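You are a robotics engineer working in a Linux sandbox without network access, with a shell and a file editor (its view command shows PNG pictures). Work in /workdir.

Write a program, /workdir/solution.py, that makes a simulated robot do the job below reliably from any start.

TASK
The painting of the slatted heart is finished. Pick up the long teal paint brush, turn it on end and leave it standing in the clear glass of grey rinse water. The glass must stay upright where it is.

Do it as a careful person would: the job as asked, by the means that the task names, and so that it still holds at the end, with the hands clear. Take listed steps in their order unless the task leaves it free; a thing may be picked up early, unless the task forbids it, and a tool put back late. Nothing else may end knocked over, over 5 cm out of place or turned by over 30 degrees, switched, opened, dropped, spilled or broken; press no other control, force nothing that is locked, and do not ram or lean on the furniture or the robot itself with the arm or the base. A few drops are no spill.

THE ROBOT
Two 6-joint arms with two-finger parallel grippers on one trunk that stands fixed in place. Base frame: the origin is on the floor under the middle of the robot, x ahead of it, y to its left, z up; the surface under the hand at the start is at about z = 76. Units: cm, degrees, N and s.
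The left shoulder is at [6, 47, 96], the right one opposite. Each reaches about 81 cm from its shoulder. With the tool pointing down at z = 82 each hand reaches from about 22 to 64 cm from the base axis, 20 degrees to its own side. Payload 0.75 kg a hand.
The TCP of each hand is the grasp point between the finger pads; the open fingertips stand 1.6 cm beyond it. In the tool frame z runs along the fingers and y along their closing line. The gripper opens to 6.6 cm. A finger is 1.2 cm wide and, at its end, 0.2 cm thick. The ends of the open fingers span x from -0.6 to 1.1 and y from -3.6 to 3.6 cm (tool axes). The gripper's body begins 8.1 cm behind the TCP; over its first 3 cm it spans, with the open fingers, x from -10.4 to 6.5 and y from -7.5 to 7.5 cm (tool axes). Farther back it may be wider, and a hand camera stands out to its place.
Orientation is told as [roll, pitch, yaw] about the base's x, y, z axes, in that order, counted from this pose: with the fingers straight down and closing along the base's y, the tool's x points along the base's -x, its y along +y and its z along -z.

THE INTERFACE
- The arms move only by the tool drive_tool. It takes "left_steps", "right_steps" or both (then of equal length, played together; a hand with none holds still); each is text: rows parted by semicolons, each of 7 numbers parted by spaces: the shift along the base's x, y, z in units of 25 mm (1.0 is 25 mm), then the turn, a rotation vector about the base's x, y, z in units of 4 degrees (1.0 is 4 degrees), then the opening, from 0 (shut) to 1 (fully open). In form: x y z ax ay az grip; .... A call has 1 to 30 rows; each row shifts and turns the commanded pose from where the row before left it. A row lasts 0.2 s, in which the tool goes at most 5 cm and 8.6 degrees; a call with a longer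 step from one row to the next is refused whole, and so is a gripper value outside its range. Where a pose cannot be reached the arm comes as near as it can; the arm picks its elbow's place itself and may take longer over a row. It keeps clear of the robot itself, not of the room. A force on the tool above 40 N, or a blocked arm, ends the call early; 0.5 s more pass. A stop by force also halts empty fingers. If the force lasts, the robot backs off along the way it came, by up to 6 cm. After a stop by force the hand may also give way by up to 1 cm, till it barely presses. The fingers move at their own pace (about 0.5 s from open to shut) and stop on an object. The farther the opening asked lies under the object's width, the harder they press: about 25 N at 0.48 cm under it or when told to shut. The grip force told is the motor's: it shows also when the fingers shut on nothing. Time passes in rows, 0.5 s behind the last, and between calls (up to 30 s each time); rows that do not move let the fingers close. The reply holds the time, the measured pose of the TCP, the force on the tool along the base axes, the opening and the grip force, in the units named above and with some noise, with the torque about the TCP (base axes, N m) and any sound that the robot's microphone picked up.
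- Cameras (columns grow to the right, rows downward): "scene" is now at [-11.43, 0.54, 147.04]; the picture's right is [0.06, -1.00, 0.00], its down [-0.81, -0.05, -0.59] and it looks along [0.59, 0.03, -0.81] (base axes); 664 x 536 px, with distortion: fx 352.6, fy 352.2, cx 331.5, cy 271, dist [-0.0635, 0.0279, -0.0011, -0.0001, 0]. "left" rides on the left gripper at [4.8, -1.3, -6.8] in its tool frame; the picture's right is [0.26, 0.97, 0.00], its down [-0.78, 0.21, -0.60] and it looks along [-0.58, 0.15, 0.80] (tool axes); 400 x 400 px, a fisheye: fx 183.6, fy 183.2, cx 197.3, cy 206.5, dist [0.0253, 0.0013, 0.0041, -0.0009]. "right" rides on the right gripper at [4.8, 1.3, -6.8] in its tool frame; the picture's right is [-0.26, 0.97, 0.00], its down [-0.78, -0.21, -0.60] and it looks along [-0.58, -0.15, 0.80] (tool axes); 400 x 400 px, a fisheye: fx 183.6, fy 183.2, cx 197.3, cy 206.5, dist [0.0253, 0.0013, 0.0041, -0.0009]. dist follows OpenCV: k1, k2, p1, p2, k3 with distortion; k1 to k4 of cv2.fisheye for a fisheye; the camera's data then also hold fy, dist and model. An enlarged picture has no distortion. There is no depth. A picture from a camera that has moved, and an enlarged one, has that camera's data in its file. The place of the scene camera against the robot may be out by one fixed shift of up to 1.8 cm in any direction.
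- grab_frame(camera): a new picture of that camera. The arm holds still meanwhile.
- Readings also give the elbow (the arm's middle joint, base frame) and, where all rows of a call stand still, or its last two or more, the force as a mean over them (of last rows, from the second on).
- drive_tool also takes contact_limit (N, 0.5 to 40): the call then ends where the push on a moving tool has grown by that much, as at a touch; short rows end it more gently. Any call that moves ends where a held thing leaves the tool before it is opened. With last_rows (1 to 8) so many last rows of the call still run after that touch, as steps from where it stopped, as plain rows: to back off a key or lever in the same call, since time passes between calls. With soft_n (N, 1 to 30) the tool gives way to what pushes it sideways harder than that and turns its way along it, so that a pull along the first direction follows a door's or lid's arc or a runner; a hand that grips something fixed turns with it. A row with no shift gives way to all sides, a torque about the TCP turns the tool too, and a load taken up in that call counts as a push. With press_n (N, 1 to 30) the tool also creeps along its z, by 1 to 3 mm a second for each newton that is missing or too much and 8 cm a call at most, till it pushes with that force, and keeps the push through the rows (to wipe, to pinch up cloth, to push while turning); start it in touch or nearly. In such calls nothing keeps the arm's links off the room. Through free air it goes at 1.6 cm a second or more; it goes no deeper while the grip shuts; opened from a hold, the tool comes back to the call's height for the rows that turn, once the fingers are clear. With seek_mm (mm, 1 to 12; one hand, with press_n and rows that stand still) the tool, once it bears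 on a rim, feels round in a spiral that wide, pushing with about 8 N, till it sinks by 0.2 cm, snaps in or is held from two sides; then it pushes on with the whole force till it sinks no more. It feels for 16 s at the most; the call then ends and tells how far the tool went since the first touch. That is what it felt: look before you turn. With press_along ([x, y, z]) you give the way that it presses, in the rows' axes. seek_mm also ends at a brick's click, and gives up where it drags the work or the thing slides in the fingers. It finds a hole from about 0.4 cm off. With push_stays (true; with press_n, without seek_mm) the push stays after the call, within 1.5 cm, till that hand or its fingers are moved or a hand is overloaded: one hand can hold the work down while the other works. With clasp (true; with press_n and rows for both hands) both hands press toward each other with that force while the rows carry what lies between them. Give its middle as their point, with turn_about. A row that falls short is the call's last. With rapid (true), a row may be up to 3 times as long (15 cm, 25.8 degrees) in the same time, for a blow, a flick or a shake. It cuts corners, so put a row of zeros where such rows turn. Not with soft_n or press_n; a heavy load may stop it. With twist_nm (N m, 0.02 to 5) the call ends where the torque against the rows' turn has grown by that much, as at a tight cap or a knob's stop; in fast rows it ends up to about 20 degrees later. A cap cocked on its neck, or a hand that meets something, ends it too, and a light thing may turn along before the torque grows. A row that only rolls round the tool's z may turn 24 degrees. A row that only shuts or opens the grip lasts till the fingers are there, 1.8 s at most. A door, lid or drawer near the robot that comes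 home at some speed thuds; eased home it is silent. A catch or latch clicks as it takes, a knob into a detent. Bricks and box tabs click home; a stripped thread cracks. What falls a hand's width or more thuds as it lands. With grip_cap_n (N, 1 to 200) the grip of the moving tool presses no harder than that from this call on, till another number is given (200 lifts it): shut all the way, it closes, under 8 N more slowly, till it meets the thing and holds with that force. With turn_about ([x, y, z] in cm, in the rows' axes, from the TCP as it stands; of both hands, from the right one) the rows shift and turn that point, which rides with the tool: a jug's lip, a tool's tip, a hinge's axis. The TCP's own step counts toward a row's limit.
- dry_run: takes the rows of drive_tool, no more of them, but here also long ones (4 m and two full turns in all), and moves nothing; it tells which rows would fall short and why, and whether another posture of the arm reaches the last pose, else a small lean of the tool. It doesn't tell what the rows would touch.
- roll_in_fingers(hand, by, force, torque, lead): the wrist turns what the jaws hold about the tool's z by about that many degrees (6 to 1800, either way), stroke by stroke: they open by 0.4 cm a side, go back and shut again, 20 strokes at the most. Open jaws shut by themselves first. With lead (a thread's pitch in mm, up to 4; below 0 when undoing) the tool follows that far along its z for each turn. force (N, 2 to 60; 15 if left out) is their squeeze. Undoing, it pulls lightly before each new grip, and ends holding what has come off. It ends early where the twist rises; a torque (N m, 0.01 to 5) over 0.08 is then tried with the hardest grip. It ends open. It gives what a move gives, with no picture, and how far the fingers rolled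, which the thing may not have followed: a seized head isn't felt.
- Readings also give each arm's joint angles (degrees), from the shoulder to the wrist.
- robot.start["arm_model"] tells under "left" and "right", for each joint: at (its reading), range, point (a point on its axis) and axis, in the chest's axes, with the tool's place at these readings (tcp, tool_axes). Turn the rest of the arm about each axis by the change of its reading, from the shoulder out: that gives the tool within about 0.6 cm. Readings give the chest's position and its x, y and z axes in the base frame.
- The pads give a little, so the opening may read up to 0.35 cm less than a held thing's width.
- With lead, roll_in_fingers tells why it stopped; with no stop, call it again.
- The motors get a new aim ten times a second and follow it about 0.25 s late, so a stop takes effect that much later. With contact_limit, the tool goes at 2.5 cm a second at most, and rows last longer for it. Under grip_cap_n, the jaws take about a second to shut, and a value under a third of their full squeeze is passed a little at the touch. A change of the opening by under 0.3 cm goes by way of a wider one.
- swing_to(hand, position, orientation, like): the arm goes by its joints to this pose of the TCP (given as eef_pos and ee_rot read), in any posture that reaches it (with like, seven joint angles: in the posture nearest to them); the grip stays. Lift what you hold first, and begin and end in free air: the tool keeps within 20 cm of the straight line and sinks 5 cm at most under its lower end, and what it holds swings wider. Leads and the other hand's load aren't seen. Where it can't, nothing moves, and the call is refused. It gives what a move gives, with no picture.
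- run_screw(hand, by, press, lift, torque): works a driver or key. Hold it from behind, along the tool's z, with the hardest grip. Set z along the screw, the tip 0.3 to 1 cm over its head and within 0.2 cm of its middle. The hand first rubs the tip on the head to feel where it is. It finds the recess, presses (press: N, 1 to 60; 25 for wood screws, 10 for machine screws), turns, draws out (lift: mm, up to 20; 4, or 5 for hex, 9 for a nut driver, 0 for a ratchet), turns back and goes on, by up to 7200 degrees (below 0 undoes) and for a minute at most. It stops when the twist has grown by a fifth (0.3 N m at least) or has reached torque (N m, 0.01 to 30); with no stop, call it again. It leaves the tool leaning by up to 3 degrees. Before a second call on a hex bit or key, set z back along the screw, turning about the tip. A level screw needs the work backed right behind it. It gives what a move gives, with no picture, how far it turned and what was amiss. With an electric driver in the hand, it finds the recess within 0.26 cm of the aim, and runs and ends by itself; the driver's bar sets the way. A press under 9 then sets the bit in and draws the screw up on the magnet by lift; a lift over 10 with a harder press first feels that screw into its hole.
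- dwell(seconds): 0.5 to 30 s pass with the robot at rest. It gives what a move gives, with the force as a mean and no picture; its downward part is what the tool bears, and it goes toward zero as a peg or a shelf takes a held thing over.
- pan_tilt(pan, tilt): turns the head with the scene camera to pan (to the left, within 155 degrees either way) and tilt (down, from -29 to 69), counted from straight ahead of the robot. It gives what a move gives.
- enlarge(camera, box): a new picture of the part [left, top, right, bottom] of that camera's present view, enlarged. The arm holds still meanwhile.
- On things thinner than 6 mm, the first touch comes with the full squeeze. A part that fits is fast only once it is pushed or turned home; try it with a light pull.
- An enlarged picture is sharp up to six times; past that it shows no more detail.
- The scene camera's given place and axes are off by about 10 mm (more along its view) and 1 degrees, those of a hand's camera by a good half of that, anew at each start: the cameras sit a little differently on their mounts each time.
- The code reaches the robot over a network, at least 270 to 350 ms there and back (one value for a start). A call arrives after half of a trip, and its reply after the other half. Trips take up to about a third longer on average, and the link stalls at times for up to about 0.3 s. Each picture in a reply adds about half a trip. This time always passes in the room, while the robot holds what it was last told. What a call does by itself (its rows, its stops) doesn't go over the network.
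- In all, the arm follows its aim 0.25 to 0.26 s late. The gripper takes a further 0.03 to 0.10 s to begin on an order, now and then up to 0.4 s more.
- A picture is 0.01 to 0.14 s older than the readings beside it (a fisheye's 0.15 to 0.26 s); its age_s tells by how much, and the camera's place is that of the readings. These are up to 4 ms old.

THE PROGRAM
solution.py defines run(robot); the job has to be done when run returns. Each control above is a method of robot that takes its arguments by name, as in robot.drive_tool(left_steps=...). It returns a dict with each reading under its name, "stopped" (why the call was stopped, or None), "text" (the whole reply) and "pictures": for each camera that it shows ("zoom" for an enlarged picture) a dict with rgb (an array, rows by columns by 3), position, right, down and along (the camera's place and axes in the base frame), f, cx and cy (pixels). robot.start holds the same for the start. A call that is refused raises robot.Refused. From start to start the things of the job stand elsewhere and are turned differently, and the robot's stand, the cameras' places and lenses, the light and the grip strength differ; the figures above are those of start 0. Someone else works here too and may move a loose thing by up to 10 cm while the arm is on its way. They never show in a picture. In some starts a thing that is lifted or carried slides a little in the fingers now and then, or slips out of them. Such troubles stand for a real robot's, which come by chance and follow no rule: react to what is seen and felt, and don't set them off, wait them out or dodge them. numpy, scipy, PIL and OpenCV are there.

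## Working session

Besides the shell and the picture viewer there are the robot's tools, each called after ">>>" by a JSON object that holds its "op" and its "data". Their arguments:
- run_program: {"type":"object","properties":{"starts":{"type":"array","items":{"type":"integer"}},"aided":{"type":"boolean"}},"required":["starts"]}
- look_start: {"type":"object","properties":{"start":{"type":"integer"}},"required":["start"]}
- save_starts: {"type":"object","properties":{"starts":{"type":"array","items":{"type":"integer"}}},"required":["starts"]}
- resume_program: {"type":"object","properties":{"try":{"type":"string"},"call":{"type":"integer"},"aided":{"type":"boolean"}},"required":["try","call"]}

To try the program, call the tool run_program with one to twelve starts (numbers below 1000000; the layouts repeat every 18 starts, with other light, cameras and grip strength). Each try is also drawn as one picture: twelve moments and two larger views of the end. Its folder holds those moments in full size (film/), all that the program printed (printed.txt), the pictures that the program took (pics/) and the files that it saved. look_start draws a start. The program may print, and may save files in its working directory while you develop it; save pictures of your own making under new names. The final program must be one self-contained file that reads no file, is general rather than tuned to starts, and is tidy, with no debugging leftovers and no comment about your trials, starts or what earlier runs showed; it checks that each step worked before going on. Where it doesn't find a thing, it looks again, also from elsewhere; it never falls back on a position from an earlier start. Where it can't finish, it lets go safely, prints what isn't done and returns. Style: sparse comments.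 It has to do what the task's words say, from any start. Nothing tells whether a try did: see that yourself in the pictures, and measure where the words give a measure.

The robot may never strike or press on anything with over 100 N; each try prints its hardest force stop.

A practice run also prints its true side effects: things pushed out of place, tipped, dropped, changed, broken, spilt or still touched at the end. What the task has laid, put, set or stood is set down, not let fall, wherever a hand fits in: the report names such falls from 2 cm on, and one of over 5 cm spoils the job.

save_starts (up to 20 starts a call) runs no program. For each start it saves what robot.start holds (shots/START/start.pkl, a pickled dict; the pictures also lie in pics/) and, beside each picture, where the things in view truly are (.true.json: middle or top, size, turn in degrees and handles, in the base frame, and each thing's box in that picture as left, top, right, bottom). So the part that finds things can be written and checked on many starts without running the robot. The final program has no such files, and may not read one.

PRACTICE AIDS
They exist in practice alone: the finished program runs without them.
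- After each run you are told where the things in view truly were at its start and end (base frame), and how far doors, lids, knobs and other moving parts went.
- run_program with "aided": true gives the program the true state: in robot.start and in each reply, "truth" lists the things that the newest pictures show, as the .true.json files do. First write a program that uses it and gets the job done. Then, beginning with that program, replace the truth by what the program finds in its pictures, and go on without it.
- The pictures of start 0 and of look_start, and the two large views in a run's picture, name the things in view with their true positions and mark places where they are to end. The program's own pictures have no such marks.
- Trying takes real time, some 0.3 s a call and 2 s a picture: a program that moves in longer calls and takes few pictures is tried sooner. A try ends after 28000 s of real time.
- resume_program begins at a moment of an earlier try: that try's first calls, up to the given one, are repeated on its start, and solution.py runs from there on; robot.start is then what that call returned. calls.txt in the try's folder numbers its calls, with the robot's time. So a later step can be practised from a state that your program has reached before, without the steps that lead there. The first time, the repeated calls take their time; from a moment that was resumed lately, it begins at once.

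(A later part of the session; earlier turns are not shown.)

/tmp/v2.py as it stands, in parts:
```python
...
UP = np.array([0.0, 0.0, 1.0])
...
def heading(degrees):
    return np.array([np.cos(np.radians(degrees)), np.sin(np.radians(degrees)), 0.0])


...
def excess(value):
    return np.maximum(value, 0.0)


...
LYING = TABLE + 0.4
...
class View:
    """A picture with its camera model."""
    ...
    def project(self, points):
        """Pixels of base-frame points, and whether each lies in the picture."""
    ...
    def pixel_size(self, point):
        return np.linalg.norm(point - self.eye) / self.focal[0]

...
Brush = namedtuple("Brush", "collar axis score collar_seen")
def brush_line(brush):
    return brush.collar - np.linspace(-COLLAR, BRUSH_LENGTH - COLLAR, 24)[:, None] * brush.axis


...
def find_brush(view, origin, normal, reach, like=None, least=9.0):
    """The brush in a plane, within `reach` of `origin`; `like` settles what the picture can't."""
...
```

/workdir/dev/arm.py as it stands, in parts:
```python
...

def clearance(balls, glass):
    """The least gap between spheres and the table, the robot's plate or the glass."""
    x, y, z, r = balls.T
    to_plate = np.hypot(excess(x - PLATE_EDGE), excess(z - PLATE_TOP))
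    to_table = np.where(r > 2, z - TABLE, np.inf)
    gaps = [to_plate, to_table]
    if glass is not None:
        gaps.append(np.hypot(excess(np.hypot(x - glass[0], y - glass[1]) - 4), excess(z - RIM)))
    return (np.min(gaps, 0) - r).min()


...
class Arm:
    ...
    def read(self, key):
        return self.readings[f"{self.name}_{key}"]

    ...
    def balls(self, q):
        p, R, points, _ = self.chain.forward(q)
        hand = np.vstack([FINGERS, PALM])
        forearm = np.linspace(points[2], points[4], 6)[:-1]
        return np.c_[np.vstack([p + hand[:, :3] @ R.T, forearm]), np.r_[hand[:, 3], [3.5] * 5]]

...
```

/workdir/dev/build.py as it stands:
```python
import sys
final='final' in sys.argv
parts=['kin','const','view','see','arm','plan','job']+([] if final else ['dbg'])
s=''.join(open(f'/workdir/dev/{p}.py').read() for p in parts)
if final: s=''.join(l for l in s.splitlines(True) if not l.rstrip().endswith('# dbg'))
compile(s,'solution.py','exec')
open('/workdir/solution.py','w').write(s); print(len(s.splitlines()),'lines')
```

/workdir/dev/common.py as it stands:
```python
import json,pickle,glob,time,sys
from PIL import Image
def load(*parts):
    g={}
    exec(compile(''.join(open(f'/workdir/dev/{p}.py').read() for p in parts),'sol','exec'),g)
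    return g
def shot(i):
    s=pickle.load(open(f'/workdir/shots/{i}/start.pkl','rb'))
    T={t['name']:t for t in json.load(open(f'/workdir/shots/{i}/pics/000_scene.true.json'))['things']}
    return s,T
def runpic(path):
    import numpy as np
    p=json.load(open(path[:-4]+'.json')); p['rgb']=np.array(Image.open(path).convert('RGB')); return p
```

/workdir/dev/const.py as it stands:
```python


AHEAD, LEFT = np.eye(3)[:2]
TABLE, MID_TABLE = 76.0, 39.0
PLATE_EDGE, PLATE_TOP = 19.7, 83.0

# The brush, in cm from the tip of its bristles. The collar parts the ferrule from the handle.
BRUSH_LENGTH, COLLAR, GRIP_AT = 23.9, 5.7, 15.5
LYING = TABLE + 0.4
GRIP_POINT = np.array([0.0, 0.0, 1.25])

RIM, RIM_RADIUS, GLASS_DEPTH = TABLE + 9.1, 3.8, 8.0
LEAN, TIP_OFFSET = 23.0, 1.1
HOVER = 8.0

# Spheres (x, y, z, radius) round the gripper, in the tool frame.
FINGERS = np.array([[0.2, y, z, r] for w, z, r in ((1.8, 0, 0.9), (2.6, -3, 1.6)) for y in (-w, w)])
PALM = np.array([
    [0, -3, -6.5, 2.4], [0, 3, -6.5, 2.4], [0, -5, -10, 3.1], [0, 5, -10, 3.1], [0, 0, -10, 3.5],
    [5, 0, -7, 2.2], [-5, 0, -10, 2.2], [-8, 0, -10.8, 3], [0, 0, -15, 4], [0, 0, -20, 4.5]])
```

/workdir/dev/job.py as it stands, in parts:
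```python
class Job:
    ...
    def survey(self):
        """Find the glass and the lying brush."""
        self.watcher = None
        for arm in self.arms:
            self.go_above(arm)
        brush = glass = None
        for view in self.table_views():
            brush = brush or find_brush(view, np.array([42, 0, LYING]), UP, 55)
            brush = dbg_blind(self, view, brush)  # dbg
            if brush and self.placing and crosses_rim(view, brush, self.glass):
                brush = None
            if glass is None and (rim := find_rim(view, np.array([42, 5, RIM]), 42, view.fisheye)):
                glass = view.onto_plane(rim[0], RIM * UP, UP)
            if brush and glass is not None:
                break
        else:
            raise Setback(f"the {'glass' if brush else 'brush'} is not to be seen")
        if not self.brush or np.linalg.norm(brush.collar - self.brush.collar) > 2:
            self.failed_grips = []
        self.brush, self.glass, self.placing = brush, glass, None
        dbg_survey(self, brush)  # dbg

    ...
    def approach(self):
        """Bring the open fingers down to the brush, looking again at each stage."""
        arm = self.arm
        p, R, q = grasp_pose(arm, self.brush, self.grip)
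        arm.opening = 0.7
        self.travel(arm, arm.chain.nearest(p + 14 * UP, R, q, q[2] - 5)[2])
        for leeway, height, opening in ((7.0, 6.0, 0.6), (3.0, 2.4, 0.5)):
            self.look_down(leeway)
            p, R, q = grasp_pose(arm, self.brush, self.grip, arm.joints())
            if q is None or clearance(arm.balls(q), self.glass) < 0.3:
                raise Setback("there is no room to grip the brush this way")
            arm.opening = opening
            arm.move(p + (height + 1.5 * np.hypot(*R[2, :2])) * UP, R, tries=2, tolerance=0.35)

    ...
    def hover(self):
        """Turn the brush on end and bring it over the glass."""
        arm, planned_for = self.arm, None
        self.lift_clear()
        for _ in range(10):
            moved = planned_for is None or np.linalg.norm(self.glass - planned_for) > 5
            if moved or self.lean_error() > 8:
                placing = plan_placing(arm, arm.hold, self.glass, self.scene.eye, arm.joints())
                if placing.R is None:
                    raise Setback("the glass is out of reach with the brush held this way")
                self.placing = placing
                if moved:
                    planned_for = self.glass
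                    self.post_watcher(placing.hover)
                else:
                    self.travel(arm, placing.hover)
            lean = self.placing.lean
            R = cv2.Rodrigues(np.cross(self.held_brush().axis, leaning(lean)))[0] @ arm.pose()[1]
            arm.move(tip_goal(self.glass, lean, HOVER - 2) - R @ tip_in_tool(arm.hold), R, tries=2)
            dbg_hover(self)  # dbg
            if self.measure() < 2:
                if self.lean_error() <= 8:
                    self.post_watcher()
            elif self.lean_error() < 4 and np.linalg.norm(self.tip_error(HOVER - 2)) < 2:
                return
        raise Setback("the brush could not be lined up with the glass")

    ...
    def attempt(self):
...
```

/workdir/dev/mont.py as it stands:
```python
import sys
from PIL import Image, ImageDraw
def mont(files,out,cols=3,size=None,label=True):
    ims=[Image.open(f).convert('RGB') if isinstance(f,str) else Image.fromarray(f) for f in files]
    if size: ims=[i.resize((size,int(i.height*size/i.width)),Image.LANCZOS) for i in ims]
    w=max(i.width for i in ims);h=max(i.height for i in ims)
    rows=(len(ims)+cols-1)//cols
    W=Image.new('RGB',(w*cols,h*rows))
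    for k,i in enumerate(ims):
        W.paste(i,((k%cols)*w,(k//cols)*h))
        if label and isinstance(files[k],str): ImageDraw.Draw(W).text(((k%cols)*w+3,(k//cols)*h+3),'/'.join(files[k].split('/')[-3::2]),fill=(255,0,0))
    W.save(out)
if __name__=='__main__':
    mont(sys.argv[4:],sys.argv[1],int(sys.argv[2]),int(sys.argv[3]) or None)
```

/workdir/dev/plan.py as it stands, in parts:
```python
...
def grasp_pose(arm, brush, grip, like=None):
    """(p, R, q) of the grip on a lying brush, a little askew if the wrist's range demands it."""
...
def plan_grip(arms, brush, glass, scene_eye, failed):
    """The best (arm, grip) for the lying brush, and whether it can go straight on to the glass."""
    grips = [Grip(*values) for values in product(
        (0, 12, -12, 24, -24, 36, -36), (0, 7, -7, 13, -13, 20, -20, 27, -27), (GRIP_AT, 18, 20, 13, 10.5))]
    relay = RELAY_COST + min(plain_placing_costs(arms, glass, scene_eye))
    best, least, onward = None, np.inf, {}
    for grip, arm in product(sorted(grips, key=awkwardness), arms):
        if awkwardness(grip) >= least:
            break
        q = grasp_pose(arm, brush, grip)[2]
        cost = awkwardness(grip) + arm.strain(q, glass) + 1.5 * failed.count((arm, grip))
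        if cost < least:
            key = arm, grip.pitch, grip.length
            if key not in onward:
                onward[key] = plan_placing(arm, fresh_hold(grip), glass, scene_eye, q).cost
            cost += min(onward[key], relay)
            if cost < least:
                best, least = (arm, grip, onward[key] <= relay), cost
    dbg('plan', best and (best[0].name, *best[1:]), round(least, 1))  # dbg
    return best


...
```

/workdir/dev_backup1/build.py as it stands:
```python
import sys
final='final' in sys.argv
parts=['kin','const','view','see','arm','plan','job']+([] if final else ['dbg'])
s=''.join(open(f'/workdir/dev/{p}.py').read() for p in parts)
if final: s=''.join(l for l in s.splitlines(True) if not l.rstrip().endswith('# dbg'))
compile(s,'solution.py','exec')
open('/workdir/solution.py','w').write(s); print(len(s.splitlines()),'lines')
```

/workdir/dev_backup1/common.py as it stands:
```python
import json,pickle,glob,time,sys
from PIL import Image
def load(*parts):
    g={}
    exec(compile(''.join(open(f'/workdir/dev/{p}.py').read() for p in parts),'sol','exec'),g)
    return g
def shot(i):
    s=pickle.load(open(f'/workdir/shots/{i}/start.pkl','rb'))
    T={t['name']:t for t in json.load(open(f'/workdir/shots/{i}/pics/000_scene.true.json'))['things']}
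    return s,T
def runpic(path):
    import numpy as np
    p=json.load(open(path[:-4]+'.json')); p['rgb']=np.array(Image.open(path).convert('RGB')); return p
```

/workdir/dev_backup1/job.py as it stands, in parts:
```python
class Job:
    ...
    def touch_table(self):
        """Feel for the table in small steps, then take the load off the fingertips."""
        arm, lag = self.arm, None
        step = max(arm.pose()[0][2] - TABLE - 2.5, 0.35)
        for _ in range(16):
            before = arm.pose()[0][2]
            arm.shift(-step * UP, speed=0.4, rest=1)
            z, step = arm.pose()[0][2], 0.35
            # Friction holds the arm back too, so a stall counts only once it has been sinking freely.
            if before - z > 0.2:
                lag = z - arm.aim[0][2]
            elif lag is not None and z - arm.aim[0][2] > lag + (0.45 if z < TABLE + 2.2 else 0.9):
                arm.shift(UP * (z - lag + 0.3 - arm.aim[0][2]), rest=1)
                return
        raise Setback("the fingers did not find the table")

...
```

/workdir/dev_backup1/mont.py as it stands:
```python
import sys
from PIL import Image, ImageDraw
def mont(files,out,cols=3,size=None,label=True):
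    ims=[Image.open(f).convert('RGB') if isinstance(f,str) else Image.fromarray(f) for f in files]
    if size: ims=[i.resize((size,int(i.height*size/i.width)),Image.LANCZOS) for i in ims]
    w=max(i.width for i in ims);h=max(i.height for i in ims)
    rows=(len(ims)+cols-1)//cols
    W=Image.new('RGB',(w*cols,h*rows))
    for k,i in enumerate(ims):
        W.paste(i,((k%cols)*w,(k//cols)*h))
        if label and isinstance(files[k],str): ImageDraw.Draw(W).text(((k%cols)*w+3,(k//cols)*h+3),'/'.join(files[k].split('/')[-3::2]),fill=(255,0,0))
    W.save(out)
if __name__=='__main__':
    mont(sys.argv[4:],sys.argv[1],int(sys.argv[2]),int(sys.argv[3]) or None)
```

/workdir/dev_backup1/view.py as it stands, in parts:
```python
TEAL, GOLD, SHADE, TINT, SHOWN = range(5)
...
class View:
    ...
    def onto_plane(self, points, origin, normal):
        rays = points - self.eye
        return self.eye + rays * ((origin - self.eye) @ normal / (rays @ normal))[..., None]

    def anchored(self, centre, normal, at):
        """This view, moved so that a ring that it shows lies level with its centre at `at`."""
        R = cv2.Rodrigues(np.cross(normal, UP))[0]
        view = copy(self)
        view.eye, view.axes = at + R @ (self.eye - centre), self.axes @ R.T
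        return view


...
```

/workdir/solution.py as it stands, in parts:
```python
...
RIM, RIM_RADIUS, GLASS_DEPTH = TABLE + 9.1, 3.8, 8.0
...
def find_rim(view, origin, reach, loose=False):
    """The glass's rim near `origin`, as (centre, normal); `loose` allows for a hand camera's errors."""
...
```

```bash
cd /workdir; python3 - <<'E'
def sub(p,old,new):
    s=open(p).read(); assert old in s,(p,old); open(p,'w').write(s.replace(old,new))
sub('dev/const.py','''    [0, -3, -6.5, 2.4], [0, 3, -6.5, 2.4], [0, -5, -10, 3.1], [0, 5, -10, 3.1], [0, 0, -10, 3.5],
    [5, 0, -7, 2.2], [-5, 0, -10, 2.2], [-8, 0, -10.8, 3], [0, 0, -15, 4], [0, 0, -20, 4.5]])''',
'''    *([x, y, -6, 2.4] for x in (-1.2, 1.2) for y in (-3.2, 3.2)),
    [0, -5, -10, 3.1], [0, 5, -10, 3.1], [0, 0, -10, 3.5],
    [5, 0, -7, 2.2], [-5, 0, -10, 2.2], [-8, 0, -10.8, 3], [0, 0, -15, 4], [0, 0, -20, 4.5]])''')
sub('dev/arm.py','''def clearance(balls, glass):
    """The least gap between spheres and the table, the robot's plate or the glass."""
    x, y, z, r = balls.T
    to_plate = np.hypot(excess(x - PLATE_EDGE), excess(z - PLATE_TOP))
    to_table = np.where(r > 2, z - TABLE, np.inf)
    gaps = [to_plate, to_table]
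    if glass is not None:
        gaps.append(np.hypot(excess(np.hypot(x - glass[0], y - glass[1]) - 4), excess(z - RIM)))
    return (np.min(gaps, 0) - r).min()
''','''def gap_to_glass(balls, glass):
    if glass is None:
        return np.inf
    x, y, z, r = balls.T
    return (np.hypot(excess(np.hypot(x - glass[0], y - glass[1]) - 4), excess(z - RIM)) - r).min()


def clearance(balls, glass):
    """The least gap between spheres and the table, the robot's plate or the glass."""
    x, _, z, r = balls.T
    to_plate = np.hypot(excess(x - PLATE_EDGE), excess(z - PLATE_TOP))
    to_table = np.where(r > 2, z - TABLE, np.inf)
    return min((np.minimum(to_plate, to_table) - r).min(), gap_to_glass(balls, glass))
''')
sub('dev/plan.py','''        if cost < least:
            key = arm, grip.pitch, grip.length
''','''        if cost < least:
            cost += 4 * excess(berth - gap_to_glass(arm.balls(q), glass))
        if cost < least:
            key = arm, grip.pitch, grip.length
''')
sub('dev/plan.py','''    best, least, onward = None, np.inf, {}
''','''    berth = min(2.0 + 0.5 * len(failed), 4.0)
    best, least, onward = None, np.inf, {}
''')
sub('dev/job.py','clearance(arm.balls(q), self.glass) < 0.3','clearance(arm.balls(q), self.glass) < 0.5')
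sub('dev/job.py','''    for _ in range(10):
        try:
            job.attempt()''','''    for _ in range(16):
        try:
            job.attempt()''')
E
cat > /tmp/sweep.py <<'E'
import sys; sys.path.insert(0,'/workdir/dev')
from common import *
import numpy as np
from multiprocessing import Pool
g=load('kin','const','view','see','arm','plan'); LOG=[]; g['dbg']=lambda *a:LOG.append(a); globals().update(g)
cv2.setNumThreads(1)
np.set_printoptions(precision=1,suppress=True,linewidth=200)
I=lambda q:None if q is None else np.round(q).astype(int).tolist()
C={}
def one(a):
    i,dx,dy,dyaw=a
    if i not in C: C[i]=shot(i)
    s,T=C[i]; A=[Arm(None,s,h) for h in('left','right')]
    B=np.array(T['teal flat brush']['centre'])+[dx,dy,0];yaw=T['teal flat brush']['yaw']+dyaw;G=np.array(T['rinse glass']['centre']);G[2]=RIM
    u=heading(yaw)
    b=Brush(B+6.25*u,u,0,True); eye=np.array([-11,0.7,148.]); t=time.time()
    L=brush_line(b); near=np.linalg.norm((L-G)[:,:2],axis=1).min()
    if near<4.3 or B[0]<25: return None
    plan=plan_grip(A,b,G,eye,[])
    if not plan: return i,(dx,dy,dyaw),B,yaw,round(near,1),None
    arm,grip,direct=plan
    q=grasp_pose(arm,b,grip)[2]
    return i,(dx,dy,dyaw),B,yaw,round(float(near),1),arm.name,tuple(grip),bool(direct),float(LOG[-1][2]),round(float(gap_to_glass(arm.balls(q),G)),1),I(q),round(time.time()-t,1)
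if __name__=='__main__':
    rng=np.random.default_rng(1)
    jobs=[(i,0,0,0) for i in range(18)]
    for k in range(540):
        d=rng.uniform(3,10)*heading(rng.uniform(0,360)); jobs.append((k%18,round(float(d[0]),1),round(float(d[1]),1),int(rng.uniform(-15,15))))
    with Pool(2) as P: R=[r for r in P.map(one,jobs,8) if r]
    for r in R[:18]: print(*r)
    print(len(R),'none',sum(r[5] is None for r in R),'relay',sum(r[5] is not None and not r[7] for r in R))
    for r in R[18:]:
        if r[5] is None or r[9]<2.6 or r[8]>8: print(*r)
E
time OMP_NUM_THREADS=1 python3 /tmp/sweep.py
```

```text
0 (0, 0, 0) [ 50.6 -24.2  76.4] 92.0 29.2 right (0, 0, 15.5) True 2.6 33.4 [23, 41, 84, 0, 55, 111] 4.6
1 (0, 0, 0) [ 38.  -10.4  76.4] 139.0 19.9 right (0, 0, 15.5) True 1.1 15.4 [45, 41, 84, 0, 55, 86] 2.0
2 (0, 0, 0) [ 42.7 -15.9  76.4] 4.0 28.7 right (0, 0, 15.5) True 0.7 17.0 [43, 36, 94, 0, 50, -141] 0.7
3 (0, 0, 0) [ 37.  -18.7  76.4] -116.0 18.7 right (0, 0, 15.5) True 0.8 12.4 [44, 36, 94, 0, 50, -20] 1.5
4 (0, 0, 0) [ 32.5 -10.7  76.4] -75.0 19.3 right (0, 0, 15.5) True 1.0 13.0 [57, 39, 89, 0, 53, -48] 1.0
5 (0, 0, 0) [ 33.8 -11.1  76.4] -26.0 18.9 right (0, 0, 15.5) True 0.6 7.2 [57, 35, 96, 0, 49, -97] 0.6
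6 (0, 0, 0) [ 34.5 -11.9  76.4] 57.0 13.2 right (0, 0, 15.5) True 1.9 12.5 [50, 31, 104, 0, 45, 165] 1.9
7 (0, 0, 0) [ 32.  -14.9  76.4] -106.0 18.4 right (0, 0, 15.5) True 0.8 12.2 [53, 35, 96, 0, 49, -21] 1.0
8 (0, 0, 0) [ 32.9 -10.3  76.4] -68.0 16.4 right (0, 0, 15.5) True 0.7 8.4 [57, 39, 88, 0, 53, -55] 1.0
9 (0, 0, 0) [34.3  9.3 76.4] -29.0 28.1 left (0, 0, 15.5) True 0.9 17.6 [55, 34, 98, 0, 48, -154] 1.2
10 (0, 0, 0) [ 46.2 -10.1  76.4] 101.0 11.8 right (0, 0, 15.5) True 1.3 14.2 [39, 48, 70, 0, 62, 118] 1.6
11 (0, 0, 0) [ 30.1 -17.4  76.4] -84.0 19.8 right (0, 0, 15.5) True 0.8 13.4 [54, 29, 107, 0, 44, -42] 1.0
12 (0, 0, 0) [ 44.1 -11.5  76.4] 90.0 10.9 right (0, 0, 15.5) True 1.3 15.1 [40, 42, 81, 0, 57, 130] 2.7
13 (0, 0, 0) [ 33.9 -21.   76.4] 36.0 23.6 right (0, 0, 15.5) True 1.2 22.1 [44, 22, 121, 0, 37, -164] 0.9
14 (0, 0, 0) [52.  -8.8 76.4] -91.0 9.0 right (-12, 7, 15.5) True 4.4 2.7 [41, 59, 49, 5, 59, -51] 4.7
15 (0, 0, 0) [ 37.  -10.8  76.4] 99.0 13.2 right (0, 0, 15.5) True 1.3 15.4 [46, 36, 94, 0, 50, 127] 1.5
16 (0, 0, 0) [ 36.4 -12.9  76.4] 130.0 14.9 right (0, 0, 15.5) True 1.1 18.9 [44, 36, 94, 0, 50, 94] 1.6
17 (0, 0, 0) [ 31.7 -13.2  76.4] 70.0 31.5 right (0, 0, 15.5) False 5.5 35.3 [51, 27, 111, 0, 42, 161] 5.9
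534 none 0 relay 27
5 (4.1, 4.6, -2) [37.9 -6.5 76.4] -28.0 12.7 right (0, 0, 15.5) True 1.2 2.2 [56, 45, 76, 0, 59, -96] 1.0
14 (-0.5, 7.1, 10) [51.5 -1.7 76.4] -81.0 7.6 left (36, -13, 20) True 6.6 2.1 [31, 55, 65, 46, 53, 108] 3.0
5 (5.7, 7.9, 0) [39.5 -3.2 76.4] -26.0 9.3 right (0, 13, 15.5) True 4.1 1.7 [55, 43, 81, 3, 43, -100] 3.5
17 (-5.2, -1.5, -9) [ 26.5 -14.7  76.4] 61.0 33.9 right (0, 13, 13) False 8.3 35.8 [50, 26, 114, 19, 44, 155] 4.6
8 (-0.8, 10.0, 10) [32.1 -0.3 76.4] -58.0 13.8 right (0, 0, 15.5) True 1.0 2.5 [64, 53, 59, 0, 67, -58] 0.9
5 (3.9, 7.9, 3) [37.7 -3.2 76.4] -23.0 10.3 right (0, 13, 15.5) True 2.5 2.2 [57, 41, 84, 3, 42, -102] 1.6
14 (-3.9, 1.5, -1) [48.1 -7.3 76.4] -92.0 5.3 right (-12, 0, 13) True 6.2 2.2 [41, 54, 58, 10, 60, -52] 3.6
17 (-5.7, 0.1, -9) [ 26.  -13.1  76.4] 61.0 32.4 right (0, 13, 10.5) False 8.7 31.9 [53, 31, 106, 18, 47, 159] 5.0
14 (0.6, -4.6, 6) [ 52.6 -13.4  76.4] -85.0 9.1 right (0, 7, 15.5) True 2.5 2.3 [40, 58, 50, -4, 66, -53] 3.2
14 (-2.6, -3.5, -7) [ 49.4 -12.3  76.4] -98.0 8.3 right (0, 0, 15.5) True 2.5 2.5 [41, 61, 43, 0, 75, -41] 3.1
17 (-6.2, 0.8, -5) [ 25.5 -12.4  76.4] 65.0 31.5 right (0, 13, 10.5) False 9.1 31.1 [54, 31, 104, 17, 48, 157] 4.7
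14 (4.7, 1.6, 3) [56.7 -7.2 76.4] -88.0 13.2 right (-24, 13, 15.5) False 9.1 5.3 [37, 63, 45, 17, 49, -67] 5.5
14 (0.4, 3.3, 1) [52.4 -5.5 76.4] -90.0 9.2 right (-12, 7, 13) True 8.2 2.3 [41, 62, 44, 5, 61, -52] 4.1
14 (-5.3, 0.5, -8) [46.7 -8.3 76.4] -99.0 5.1 right (-12, 0, 13) True 6.2 2.2 [41, 50, 67, 9, 54, -45] 3.4
5 (2.7, 9.2, -10) [36.5 -1.9 76.4] -36.0 8.7 right (0, 20, 15.5) True 6.9 1.7 [60, 40, 88, -4, 32, -80] 6.2
14 (3.3, 2.5, -4) [55.3 -6.3 76.4] -95.0 12.8 right (-12, 13, 13) True 8.4 3.2 [40, 62, 43, -1, 57, -46] 6.2
17 (-6.3, -7.8, -3) [ 25.4 -21.   76.4] 67.0 39.9 right (0, 13, 13) False 9.2 41.9 [45, 21, 125, 19, 40, 143] 3.0
8 (8.3, 0.6, -8) [41.2 -9.7 76.4] -76.0 8.0 right (0, 0, 15.5) True 1.0 2.5 [50, 49, 68, 0, 63, -54] 1.3
14 (-3.5, 0.9, 1) [48.5 -7.9 76.4] -90.0 5.3 right (-12, 0, 13) True 6.0 2.4 [40, 54, 58, 11, 60, -55] 4.2
14 (-0.4, 4.7, -14) [51.6 -4.1 76.4] -105.0 9.7 left (36, 0, 20) True 5.9 2.5 [33, 63, 49, 38, 56, 101] 3.2
5 (-0.4, 10.0, 1) [33.4 -1.1 76.4] -25.0 10.1 right (0, 13, 15.5) True 2.3 2.4 [63, 41, 85, 1, 41, -93] 1.3
14 (-0.8, 5.6, 5) [51.2 -3.2 76.4] -86.0 7.6 left (36, -13, 20) True 9.0 1.6 [32, 60, 56, 43, 59, 109] 3.4
real	9m17.424s
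user	16m55.705s
sys	0m12.744s
```

```bash
cd /workdir; python3 dev/build.py
```

```text
1287 lines
```

>>> {"op": "resume_program", "data": {"try": "035_start140", "call": 13, "aided": true}}

```text
start 140: the program ran to its end; ended at 199 s after 92 calls; force stops 0; side effects: none; picture: runs/040_start140/film.png
truly, at the start (base frame, cm): teal flat brush middle [52.0, -8.9, 76.4], turned -91.0 degrees; rinse glass middle [43.2, 2.2, 80.6], turned -178.0 degrees
truly, at the end (base frame, cm): teal flat brush middle [47.7, 1.6, 87.3], turned 174.0 degrees; rinse glass middle [43.2, 2.2, 80.6], turned -178.0 degrees; small wooden heart middle [62.9, 36.0, 76.3], turned -80.0 degrees; pine plaque middle [68.0, 22.0, 76.6], turned -90.0 degrees; wooden star middle [69.3, 42.6, 76.3], turned -70.0 degrees; wide brush middle [71.0, 4.6, 76.5], turned 2.0 degrees; fine brush middle [69.9, 9.0, 76.4], turned -2.0 degrees; wooden tag middle [76.0, 37.0, 76.3], turned -102.0 degrees
[4 35s] plan ('right', Grip(pitch=-24, roll=7, length=13), np.False_) 8.8
Setback: the brush has to be laid down and gripped anew
The brush stands in the glass.
```

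>>> {"op": "resume_program", "data": {"try": "035_start140", "call": 31, "aided": true}}

```text
start 140: the program ran to its end; ended at 240 s after 91 calls; force stops 0; side effects: none; picture: runs/041_start140/film.png
truly, at the start (base frame, cm): teal flat brush middle [52.0, -8.9, 76.4], turned -91.0 degrees; rinse glass middle [43.2, 2.2, 80.6], turned -178.0 degrees
truly, at the end (base frame, cm): teal flat brush middle [47.5, 2.5, 86.7], turned -174.0 degrees; rinse glass middle [43.3, 2.1, 80.6], turned -179.0 degrees; small wooden heart middle [62.9, 36.0, 76.3], turned -80.0 degrees; pine plaque middle [68.0, 22.0, 76.6], turned -90.0 degrees; wooden star middle [69.3, 42.6, 76.3], turned -70.0 degrees; wide brush middle [71.0, 4.6, 76.5], turned 2.0 degrees; fine brush middle [69.9, 9.0, 76.4], turned -2.0 degrees; wooden tag middle [76.0, 37.0, 76.3], turned -102.0 degrees; slatted wooden heart middle [77.9, -26.8, 76.4], turned 154.0 degrees
[4 72s] plan ('right', Grip(pitch=-24, roll=7, length=13), np.False_) 8.9
Setback: the brush has to be laid down and gripped anew
The brush stands in the glass.
```

>>> {"op": "resume_program", "data": {"try": "035_start140", "call": 117, "aided": true}}

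```text
start 140: the program ran to its end; ended at 516 s after 135 calls; force stops 0; side effects: none; picture: runs/042_start140/film.png
truly, at the start (base frame, cm): teal flat brush middle [52.0, -8.9, 76.4], turned -91.0 degrees; rinse glass middle [43.2, 2.2, 80.6], turned -178.0 degrees
truly, at the end (base frame, cm): teal flat brush middle [47.6, 2.3, 86.8], turned -173.0 degrees; rinse glass middle [43.3, 2.1, 80.6], turned 180.0 degrees; small wooden heart middle [62.9, 36.0, 76.3], turned -80.0 degrees; pine plaque middle [68.0, 22.0, 76.6], turned -90.0 degrees; wooden star middle [69.3, 42.6, 76.3], turned -70.0 degrees; wide brush middle [71.0, 4.6, 76.5], turned 2.0 degrees; fine brush middle [69.9, 9.0, 76.4], turned -2.0 degrees; wooden tag middle [76.0, 37.0, 76.3], turned -102.0 degrees
[26 329s] plan ('right', Grip(pitch=-24, roll=0, length=10.5), np.False_) 9.1
Setback: the brush has to be laid down and gripped anew
Setback: right arm: stopped in row 9 (right hand): the held thing left the tool; the commanded pose is now the measured one
The brush stands in the glass.
```

```bash
cd /workdir; cut -c1-200 runs/042_start140/log.txt | grep -v travel | sed -n 1,62p; ls runs/042_start140/pics | grep png | head -30 | tr '\n' ' '
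```

```text
[4 290s]    mv left [ 33.33  39.54 105.24] lag [ 0.33 -0.46 -0.76] [-0.  1.  0.] F [12.5, -4.2, 3.8] w 6.6 0.0 [15, -13, 106, 0, 89, 15] 
[5 290s]   table view 1 None None
[6 290s]   table view 2 None None
[7 290s]   table view 3 None None
[8 290s]   table view 4 None None
[9 290s]   table view 5 None None
[10 290s]   table view 6 None None
[11 290s]   table view 7 None None
[14 301s]   table view 8 None None
[17 305s]   table view 9 None None
[18 308s]    mv right [ 31.88 -22.36 106.04] lag [-0.12 -0.35  0.04] [-0. -0.  0.] F [-10.2, -10.5, -5.3] w 6.6 0.0 [44, 0, 90, 0, 90, 44] 
[20 312s]    mv right [ 33.19 -39.84 105.73] lag [ 0.19  0.16 -0.27] [-0.  1.  0.] F [12.8, 4.0, 6.4] w 6.6 0.0 [15, -14, 106, 0, 89, 15] 
[20 312s]   table view 10 None None
[21 317s]    mv right [ 29.87  -2.34 105.77] lag [-0.13 -0.33 -0.23] [-1. -0.  0.] F [-12.4, -25.4, -12.9] w 6.6 0.1 [62, 35, 39, -1, 107, 62] 
[23 322s]    mv right [ 33.25 -40.1  105.62] lag [ 0.25 -0.1  -0.38] [-0.  1.  0.] F [13.4, 4.8, 5.2] w 6.6 0.1 [14, -14, 106, 0, 89, 14] 
[23 322s]   table view 11 None None
[24 326s]    mv right [ 44.17 -14.37 105.92] lag [ 0.17 -0.37 -0.08] [-1. -0. -0.] F [-19.1, -16.1, -12.1] w 6.6 0.1 [41, 33, 41, 0, 106, 41] 
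[26 329s]    mv right [ 33.45 -39.71 105.69] lag [ 0.45  0.29 -0.31] [-1.  1.  0.] F [12.4, 3.7, 5.5] w 6.6 0.1 [15, -13, 105, 0, 89, 15] 
[26 329s]   table view 12 (array([49.66, -4.05, 76.4 ]), -84, 16.7) None
[26 329s] survey brush [49.66 -4.05 76.4 ] -84 16.7 glass [44.4   0.73 85.1 ] ([50.3, -3.4, 76.4], -86.0) [43.3, 2.1, 80.6]
[26 329s] plan ('right', Grip(pitch=-24, roll=0, length=10.5), np.False_) 9.1
[27 337s]    mv right [49.7  -6.62 91.15] lag [-0.14 -0.63 -0.39] [-0.  2. -0.] F [-19.0, -15.1, -2.0] w 4.6 0.1 [36, 46, 51, 22, 73, -64] 
[28 337s] hand look [49.5  -2.98 76.4 ] -83.9 score 21.0 True lateral -0.21 ([50.3, -3.4, 76.4], -86.0)
[28 337s]   rim from hand [-1.65  1.25  0.87] [-2.25  2.68  0.  ] brush shift [-0.18  1.06  0.  ]
[29 341s]    mv right [50.   -4.81 84.58] lag [ 0.15 -0.51  0.03] [0. 1. 0.] F [-2.8, -2.7, 4.8] w 3.99 0.1 [37, 51, 53, 23, 64, -67] 
[30 342s]    mv right [49.64 -4.92 83.78] lag [ 0.08 -0.5  -0.34] [0. 1. 0.] F [7.3, 4.0, 4.1] w 3.99 0.0 [37, 51, 54, 23, 63, -67] 
[31 342s] hand look [49.91 -2.87 76.4 ] -84.0 score 19.9 True lateral -0.49 ([50.3, -3.4, 76.4], -86.0)
[32 344s]    mv right [49.67 -4.78 80.64] lag [-0.37 -0.46 -0.25] [-0.  1.  0.] F [-19.6, -14.8, 3.2] w 3.28 0.1 [38, 54, 54, 23, 61, -68] 
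[33 345s]    mv right [50.04 -4.67 80.54] lag [-0.44 -0.32 -0.26] [-0.  1.  0.] F [-18.7, -14.5, 3.9] w 3.28 0.1 [37, 55, 53, 23, 61, -68] 
[34 347s]    mv right [50.26 -4.64 78.97] lag [-0.22 -0.29 -0.1 ] [0. 1. 0.] F [-3.8, -3.6, 4.9] w 3.28 0.1 [37, 57, 53, 24, 59, -69] 
[35 348s]    mv right [50.26 -4.63 78.58] lag [-0.22 -0.28 -0.14] [-0.  1.  0.] F [-8.3, -5.4, 4.8] w 3.28 0.0 [37, 57, 53, 24, 59, -70] 
[36 350s]    mv right [50.3  -4.64 78.27] lag [-0.18 -0.29 -0.1 ] [0. 1. 0.] F [-5.8, -5.3, 5.7] w 3.28 0.1 [37, 58, 53, 24, 58, -70] 
[37 351s]    mv right [50.35 -4.59 78.03] lag [-0.13 -0.24  0.01] [0. 1. 0.] F [-0.6, 0.0, 5.4] w 3.28 0.1 [37, 58, 53, 24, 58, -70] 
[38 352s]    mv right [50.38 -4.58 78.  ] lag [-0.1  -0.23  0.33] [0. 1. 0.] F [-1.7, -1.8, 8.9] w 3.31 1.1 [37, 58, 53, 24, 58, -70] 
[39 353s]    mv right [50.4  -4.57 78.  ] lag [-0.08 -0.22  0.68] [0. 1. 0.] F [-18.2, -15.5, 12.7] w 3.37 2.2 [37, 58, 53, 24, 58, -70] 
[40 355s]    mv right [50.41 -4.58 77.99] lag [-0.07 -0.23  0.07] [0. 1. 0.] F [2.4, 1.0, 8.0] w 3.36 1.6 [37, 58, 53, 24, 58, -70] 
[41 355s] hand look [50.25 -2.57 76.4 ] -83.9 score 19.6 True lateral -0.04 ([50.3, -3.4, 76.4], -86.0)
[42 356s]    mv right [50.42 -4.57 77.95] lag [-0.06 -0.22  0.03] [1. 1. 0.] F [12.0, 7.9, 8.3] w 1.59 1.5 [37, 58, 53, 25, 58, -70] 
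[43 358s]    mv right [50.4  -4.56 77.94] lag [-0.08 -0.21  0.02] [1. 1. 0.] F [3.2, 2.0, 7.6] w 0.81 33.2 [37, 58, 53, 25, 58, -70] 
[44 360s]    mv right [49.87 -5.03 79.44] lag [-0.85 -0.71 -3.48] [-1.  3.  0.] F [-0.4, -0.6, -9.5] w 0.81 32.9 [37, 57, 52, 24, 63, -68] 
[45 363s]    mv right [49.93 -5.28 96.85] lag [ 0.23 -0.18 -3.23] [-2.  3. -0.] F [6.2, 4.2, -5.2] w 0.81 32.4 [37, 45, 41, 21, 80, -59] 
[45 363s] lay [ 44.18 -18.18  76.4 ] [-0.71  0.71  0.  ] [39.6  28.3  82.15 32.06 75.3  74.63]
[46 370s]    mv right [35.61 -9.66 92.45] lag [ 0.25 -0.29  0.45] [-1. -1.  0.] F [2.8, 0.6, 5.8] w 0.81 32.6 [40, 28, 82, 31, 76, 75] 
[47 374s]    mv right [ 42.89 -16.81  80.9 ] lag [ 0.1  -0.02  0.36] [ 0. -0. -0.] F [2.1, 0.8, 3.1] w 0.81 32.6 [49, 37, 88, -28, 60, 110] 
[48 376s]    mv right [ 42.8  -17.02  78.73] lag [ 0.01 -0.23  0.28] [-1. -0. -0.] F [0.3, 0.5, 5.3] w 0.81 33.1 [49, 40, 88, -29, 58, 111] 
[49 378s]    mv right [ 42.74 -17.08  78.22] lag [-0.05 -0.29  0.12] [-1. -0. -0.] F [-2.6, -1.7, 5.1] w 0.81 32.9 [49, 40, 88, -30, 58, 112] 
[50 379s]    mv right [ 42.77 -17.02  78.06] lag [-0.02 -0.23  0.31] [-1. -0.  0.] F [-3.6, -4.8, 6.9] w 0.81 33.1 [49, 40, 88, -30, 57, 112] 
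[51 380s]    mv right [ 42.85 -17.02  77.96] lag [ 0.06 -0.23  0.56] [-1. -1.  0.] F [-5.0, -4.3, 10.7] w 0.8 33.1 [49, 41, 88, -30, 57, 112] 
[52 382s]    mv right [ 42.95 -16.96  77.95] lag [ 0.16 -0.17  0.9 ] [-1. -1.  0.] F [-5.8, -3.9, 14.9] w 0.8 33.1 [49, 41, 88, -30, 57, 112] 
[53 383s]    mv right [ 42.96 -16.95  77.95] lag [ 0.17 -0.16  0.3 ] [-1. -1.  0.] F [-5.6, -6.8, 7.2] w 0.8 33.0 [49, 41, 88, -30, 57, 112] 
[54 384s]    mv right [ 42.95 -16.92  78.  ] lag [ 0.16 -0.13  0.35] [-1. -1.  0.] F [-8.0, -11.5, 5.6] w 2.59 0.1 [49, 41, 88, -30, 57, 112] 
[55 385s]    mv right [ 42.96 -16.92  78.  ] lag [ 0.17 -0.13  0.35] [-1. -1.  0.] F [-7.1, -9.3, 5.4] w 2.59 0.0 [49, 41, 88, -30, 57, 112] 
[56 389s]    mv right [ 43.15 -16.66 104.2 ] lag [ 0.36  0.13 -1.8 ] [-2.  1. -0.] F [-0.9, -2.9, -7.7] w 2.59 0.1 [49, 26, 60, -25, 98, 91] 
[57 391s]    mv right [ 43.08 -16.59 104.26] lag [ 0.29  0.2  -1.74] [-2.  1. -0.] F [4.0, 5.1, 3.4] w 6.61 0.1 [49, 26, 59, -25, 98, 91] 
[58 394s]    mv right [ 33.31 -39.97 105.7 ] lag [ 0.31  0.03 -0.3 ] [-1.  1. -0.] F [12.5, 4.5, 5.9] w 6.61 0.1 [15, -14, 106, 0, 89, 15] 
[59 394s]   table view 13 (array([ 42.88, -17.56,  76.4 ]), 136, 21.0) None
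[59 394s] survey brush [ 42.88 -17.56  76.4 ] 136 21.0 glass [43.17  2.08 85.1 ] ([43.1, -16.9, 76.4], 137.0) [43.3, 2.1, 80.6]
[59 394s] plan ('right', Grip(pitch=0, roll=0, length=15.5), np.True_) 1.0
[60 399s]    mv right [ 45.1  -20.7   91.48] lag [-0.33 -0.67 -0.17] [-1.  0.  0.] F [-13.1, -9.5, -1.9] w 4.58 0.1 [34, 27, 80, 0, 74, 78] 
[61 399s] hand look [ 43.02 -17.87  76.4 ] 137.4 score 21.0 True lateral 0.69 ([43.1, -16.9, 76.4], 137.0)
[62 402s]    mv right [ 46.07 -19.73  84.05] lag [ 0.11 -0.13  0.23] [-1. -0. -0.] F [3.2, 0.8, 5.1] w 3.98 0.1 [34, 34, 84, 0, 62, 78] 
[63 403s]    mv right [ 45.44 -20.15  83.19] lag [-0.08 -0.01 -0.23] [-1. -0.  0.] F [5.6, 3.8, 3.5] w 3.98 0.2 [34, 34, 85, 0, 61, 76] 
154_scene.png 155_left.png 156_right.png 158_scene.png 159_zoom.png 160_zoom.png 161_zoom.png 162_zoom.png 163_zoom.png 164_zoom.png 166_scene.png 169_scene.png 172_right.png 175_right.png 179_right.png 182_right.png 186_right.png 196_right.png 216_scene.png 218_right.png 221_right.png 230_right.png 240_scene.png 242_right.png 245_right.png 255_right.png 263_left.png 265_zoom.png 266_zoom.png 270_zoom.png 
```

```bash
cd /workdir; P=runs/042_start140/pics; python3 - <<'E'
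import sys; sys.path.insert(0,'/workdir/dev')
from common import *
from mont import mont
g={}; exec(open('/tmp/v2.py').read(),g); globals().update(g)
np.set_printoptions(precision=1,suppress=True)
P='/workdir/runs/042_start140/pics/'; ims=[]
for n in '158_scene 160_zoom 163_zoom 169_scene 172_right 175_right 179_right'.split():
    pic=runpic(P+n+'.png'); v=View(pic)
    b=find_brush(v,np.array([42,0,LYING]),UP,55,least=0.1); print(n,b)
    u=v.project(np.array([49,-3,76.4]))[0].astype(int); h=max(int(20/v.pixel_size(np.array([49,-3,76.4]))),30)
    im=pic['rgb'][max(u[1]-h,0):u[1]+h,max(u[0]-h,0):u[0]+h]; ims.append(cv2.resize(im,(330,int(330*im.shape[0]/im.shape[1])),interpolation=cv2.INTER_CUBIC)[:330])
mont(ims,'/tmp/m.png',4)
E
```

```text
158_scene Brush(collar=array([ 52.3, -11.6,  76.4]), axis=array([ 0.1, -1. ,  0. ]), score=np.float32(2.8819902), collar_seen=np.True_)
160_zoom Brush(collar=array([ 52.1, -11.7,  76.4]), axis=array([ 0.1, -1. ,  0. ]), score=np.float32(6.3136744), collar_seen=np.True_)
163_zoom Brush(collar=array([ 52.2, -11.7,  76.4]), axis=array([ 0.1, -1. ,  0. ]), score=np.float32(6.2646775), collar_seen=np.True_)
169_scene Brush(collar=array([ 52.8, -11.6,  76.4]), axis=array([ 0.1, -1. ,  0. ]), score=np.float32(5.392809), collar_seen=np.True_)
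172_right Brush(collar=array([ 49.7, -10.4,  76.4]), axis=array([ 0.1, -1. ,  0. ]), score=np.float32(7.7270083), collar_seen=np.False_)
175_right Brush(collar=array([ 50.8, -10.6,  76.4]), axis=array([ 0.1, -1. ,  0. ]), score=np.float32(3.3232687), collar_seen=np.True_)
179_right Brush(collar=array([ 50.3, -10.3,  76.4]), axis=array([ 0.1, -1. ,  0. ]), score=np.float32(16.655752), collar_seen=np.True_)
```

View /tmp/m.png

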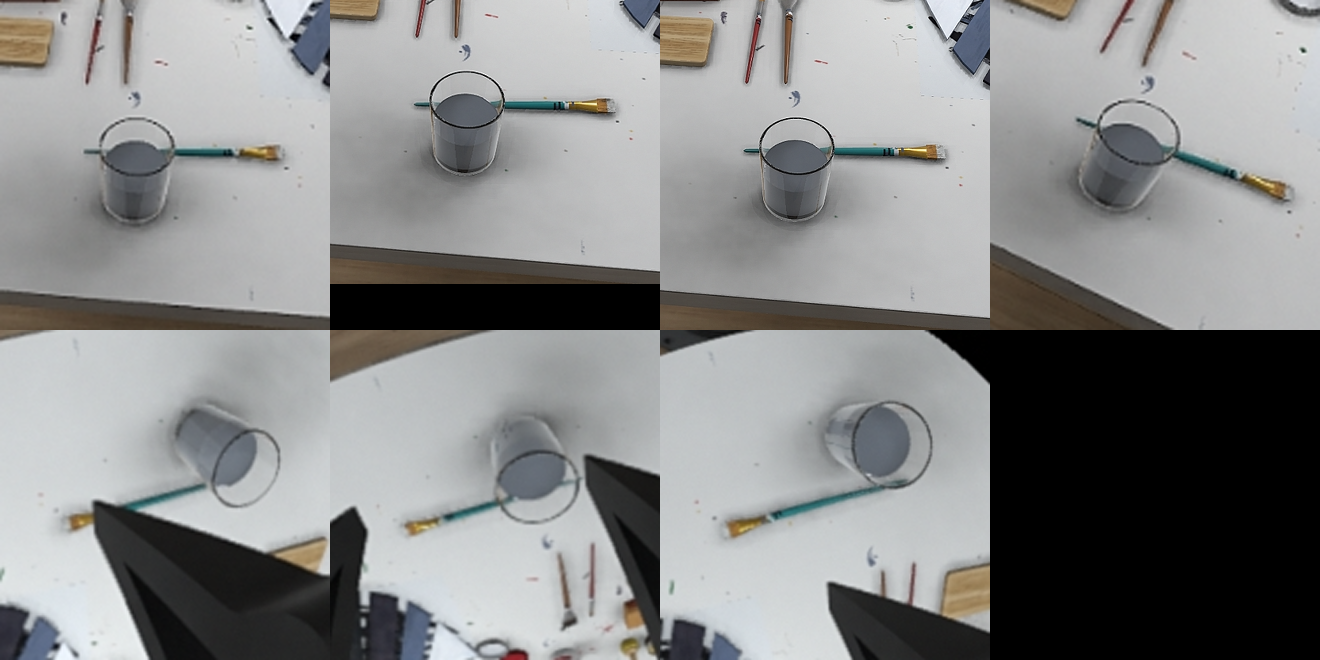

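```bash
cd /workdir; sed -n '/def survey/,/def look_down/p' dev/job.py; python3 - <<'E'
def sub(p,old,new):
    s=open(p).read(); assert old in s,(p,old); open(p,'w').write(s.replace(old,new))
sub('dev/view.py','''    def anchored(self,''','''    def with_glass_dark(self, glass):
        """This view with the glass as dark as a gripper, since both may hide a part of the brush."""
        uv, valid = self.project([glass + RIM_RADIUS * heading(angle) - depth * UP
                                  for angle in range(0, 360, 30) for depth in (0, GLASS_DEPTH)])
        view = copy(self)
        view.maps = self.maps.copy()
        if valid.any():
            outline = cv2.convexHull(uv[valid].round().astype(np.int32))
            view.maps[cv2.fillConvexPoly(np.zeros(self.size[::-1]), outline, 1) > 0, SHADE] = 0
        return view

    def anchored(self,''')
s=open('dev/job.py').read()
a=s.index("            brush = brush or find_brush(view, np.array([42, 0, LYING]), UP, 55)")
b=s.index("            if glass is None and (rim := find_rim(view, np.array([42, 5, RIM])")
c=s.index("            if brush and glass is not None:")
s=s[:a]+s[b:c]+"""            if glass is not None:
                view = view.with_glass_dark(glass)
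"""+s[a:b]+s[c:]
open('dev/job.py','w').write(s)
E
sed -n '/def survey/,/def look_down/p' dev/job.py; python3 dev/build.py final; cat > /tmp/t13.py <<'E'
import sys; sys.path.insert(0,'/workdir/dev')
from common import *
g={}; exec(open('/workdir/solution.py').read(),g); globals().update(g)
np.set_printoptions(precision=1,suppress=True)
P='/workdir/runs/042_start140/pics/'
for n in '158_scene 159_zoom 160_zoom 163_zoom 169_scene 172_right 175_right 179_right'.split():
    v=View(runpic(P+n+'.png')).with_glass_dark(np.array([44.4,0.73,RIM]))
    print(n,find_brush(v,np.array([42,0,LYING]),UP,55,least=0.1))
worst=0
for f in sorted(glob.glob('/workdir/runs/03[3-6]*/pics/005_scene.png'))+sorted(glob.glob('/workdir/runs/035_start140/pics/*_scene.png'))[2:]:
    v=View(runpic(f)); r=find_rim(v,np.array([42,5,RIM]),42); gl=v.onto_plane(r[0],RIM*UP,UP)
    a=find_brush(v,np.array([42,0,LYING]),UP,55); b=find_brush(v.with_glass_dark(gl),np.array([42,0,LYING]),UP,55)
    if not a or not b or np.linalg.norm(a.collar-b.collar)>0.2 or abs(a.score-b.score)>0.5: print(f[14:],a and (a.collar,a.score),b and (b.collar,b.score))
E
python3 /tmp/t13.py
```

```text
    def survey(self):
        """Find the glass and the lying brush."""
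        self.watcher = None
        for arm in self.arms:
            self.go_above(arm)
        brush = glass = None
        for view in self.table_views():
            brush = brush or find_brush(view, np.array([42, 0, LYING]), UP, 55)
            brush = dbg_blind(self, view, brush)  # dbg
            if brush and self.placing and crosses_rim(view, brush, self.glass):
                brush = None
            if glass is None and (rim := find_rim(view, np.array([42, 5, RIM]), 42, view.fisheye)):
                glass = view.onto_plane(rim[0], RIM * UP, UP)
            if brush and glass is not None:
                break
        else:
            raise Setback(f"the {'glass' if brush else 'brush'} is not to be seen")
        if not self.brush or np.linalg.norm(brush.collar - self.brush.collar) > 2:
            self.failed_grips = []
        self.brush, self.glass, self.placing = brush, glass, None
        dbg_survey(self, brush)  # dbg

    def look_down(self, leeway):
    def survey(self):
        """Find the glass and the lying brush."""
        self.watcher = None
        for arm in self.arms:
            self.go_above(arm)
        brush = glass = None
        for view in self.table_views():
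            if glass is None and (rim := find_rim(view, np.array([42, 5, RIM]), 42, view.fisheye)):
                glass = view.onto_plane(rim[0], RIM * UP, UP)
            if glass is not None:
                view = view.with_glass_dark(glass)
            brush = brush or find_brush(view, np.array([42, 0, LYING]), UP, 55)
            brush = dbg_blind(self, view, brush)  # dbg
            if brush and self.placing and crosses_rim(view, brush, self.glass):
                brush = None
            if brush and glass is not None:
                break
        else:
            raise Setback(f"the {'glass' if brush else 'brush'} is not to be seen")
        if not self.brush or np.linalg.norm(brush.collar - self.brush.collar) > 2:
            self.failed_grips = []
        self.brush, self.glass, self.placing = brush, glass, None
        dbg_survey(self, brush)  # dbg

    def look_down(self, leeway):
1191 lines
158_scene Brush(collar=array([ 52.3, -11.6,  76.4]), axis=array([ 0.1, -1. ,  0. ]), score=np.float32(10.730232), collar_seen=np.True_)
159_zoom Brush(collar=array([ 52.2, -11.7,  76.4]), axis=array([ 0.1, -1. ,  0. ]), score=np.float32(12.868964), collar_seen=np.True_)
160_zoom Brush(collar=array([ 52.1, -11.7,  76.4]), axis=array([ 0.1, -1. ,  0. ]), score=np.float32(12.958557), collar_seen=np.True_)
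163_zoom Brush(collar=array([ 52.2, -11.7,  76.4]), axis=array([ 0.1, -1. ,  0. ]), score=np.float32(12.911687), collar_seen=np.True_)
169_scene Brush(collar=array([ 52.8, -11.6,  76.4]), axis=array([ 0.1, -1. ,  0. ]), score=np.float32(12.657755), collar_seen=np.True_)
172_right Brush(collar=array([ 49.7, -10.3,  76.4]), axis=array([ 0.1, -1. ,  0. ]), score=np.float32(13.21256), collar_seen=np.False_)
175_right Brush(collar=array([ 50.8, -10.5,  76.4]), axis=array([ 0.1, -1. ,  0. ]), score=np.float32(10.257425), collar_seen=np.True_)
179_right Brush(collar=array([ 50.3, -10.3,  76.4]), axis=array([ 0.1, -1. ,  0. ]), score=np.float32(17.996191), collar_seen=np.True_)
035_start140/pics/018_scene.png (array([ 53.4, -12. ,  76.4]), np.float32(16.50057)) (array([ 53.4, -12. ,  76.4]), np.float32(17.122534))
035_start140/pics/041_scene.png (array([ 53.4, -12.1,  76.4]), np.float32(16.66353)) (array([ 53.4, -12.1,  76.4]), np.float32(17.280943))
035_start140/pics/051_scene.png (array([ 53.4, -12. ,  76.4]), np.float32(16.541676)) (array([ 53.4, -12. ,  76.4]), np.float32(17.116606))
035_start140/pics/061_scene.png (array([ 53.4, -12. ,  76.4]), np.float32(16.556925)) (array([ 53.4, -12. ,  76.4]), np.float32(17.165596))
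035_start140/pics/070_scene.png (array([ 53.4, -12. ,  76.4]), np.float32(16.663324)) (array([ 53.4, -12. ,  76.4]), np.float32(17.353857))
035_start140/pics/079_scene.png (array([ 53.4, -12.1,  76.4]), np.float32(16.608358)) (array([ 53.4, -12.1,  76.4]), np.float32(17.348452))
035_start140/pics/088_scene.png (array([ 53.4, -12.1,  76.4]), np.float32(16.495972)) (array([ 53.4, -12.1,  76.4]), np.float32(17.32815))
035_start140/pics/111_scene.png (array([ 53.4, -12. ,  76.4]), np.float32(16.87186)) (array([ 53.4, -12. ,  76.4]), np.float32(17.437798))
```

```bash
cd /workdir; python3 dev/build.py
```

```text
1300 lines
```

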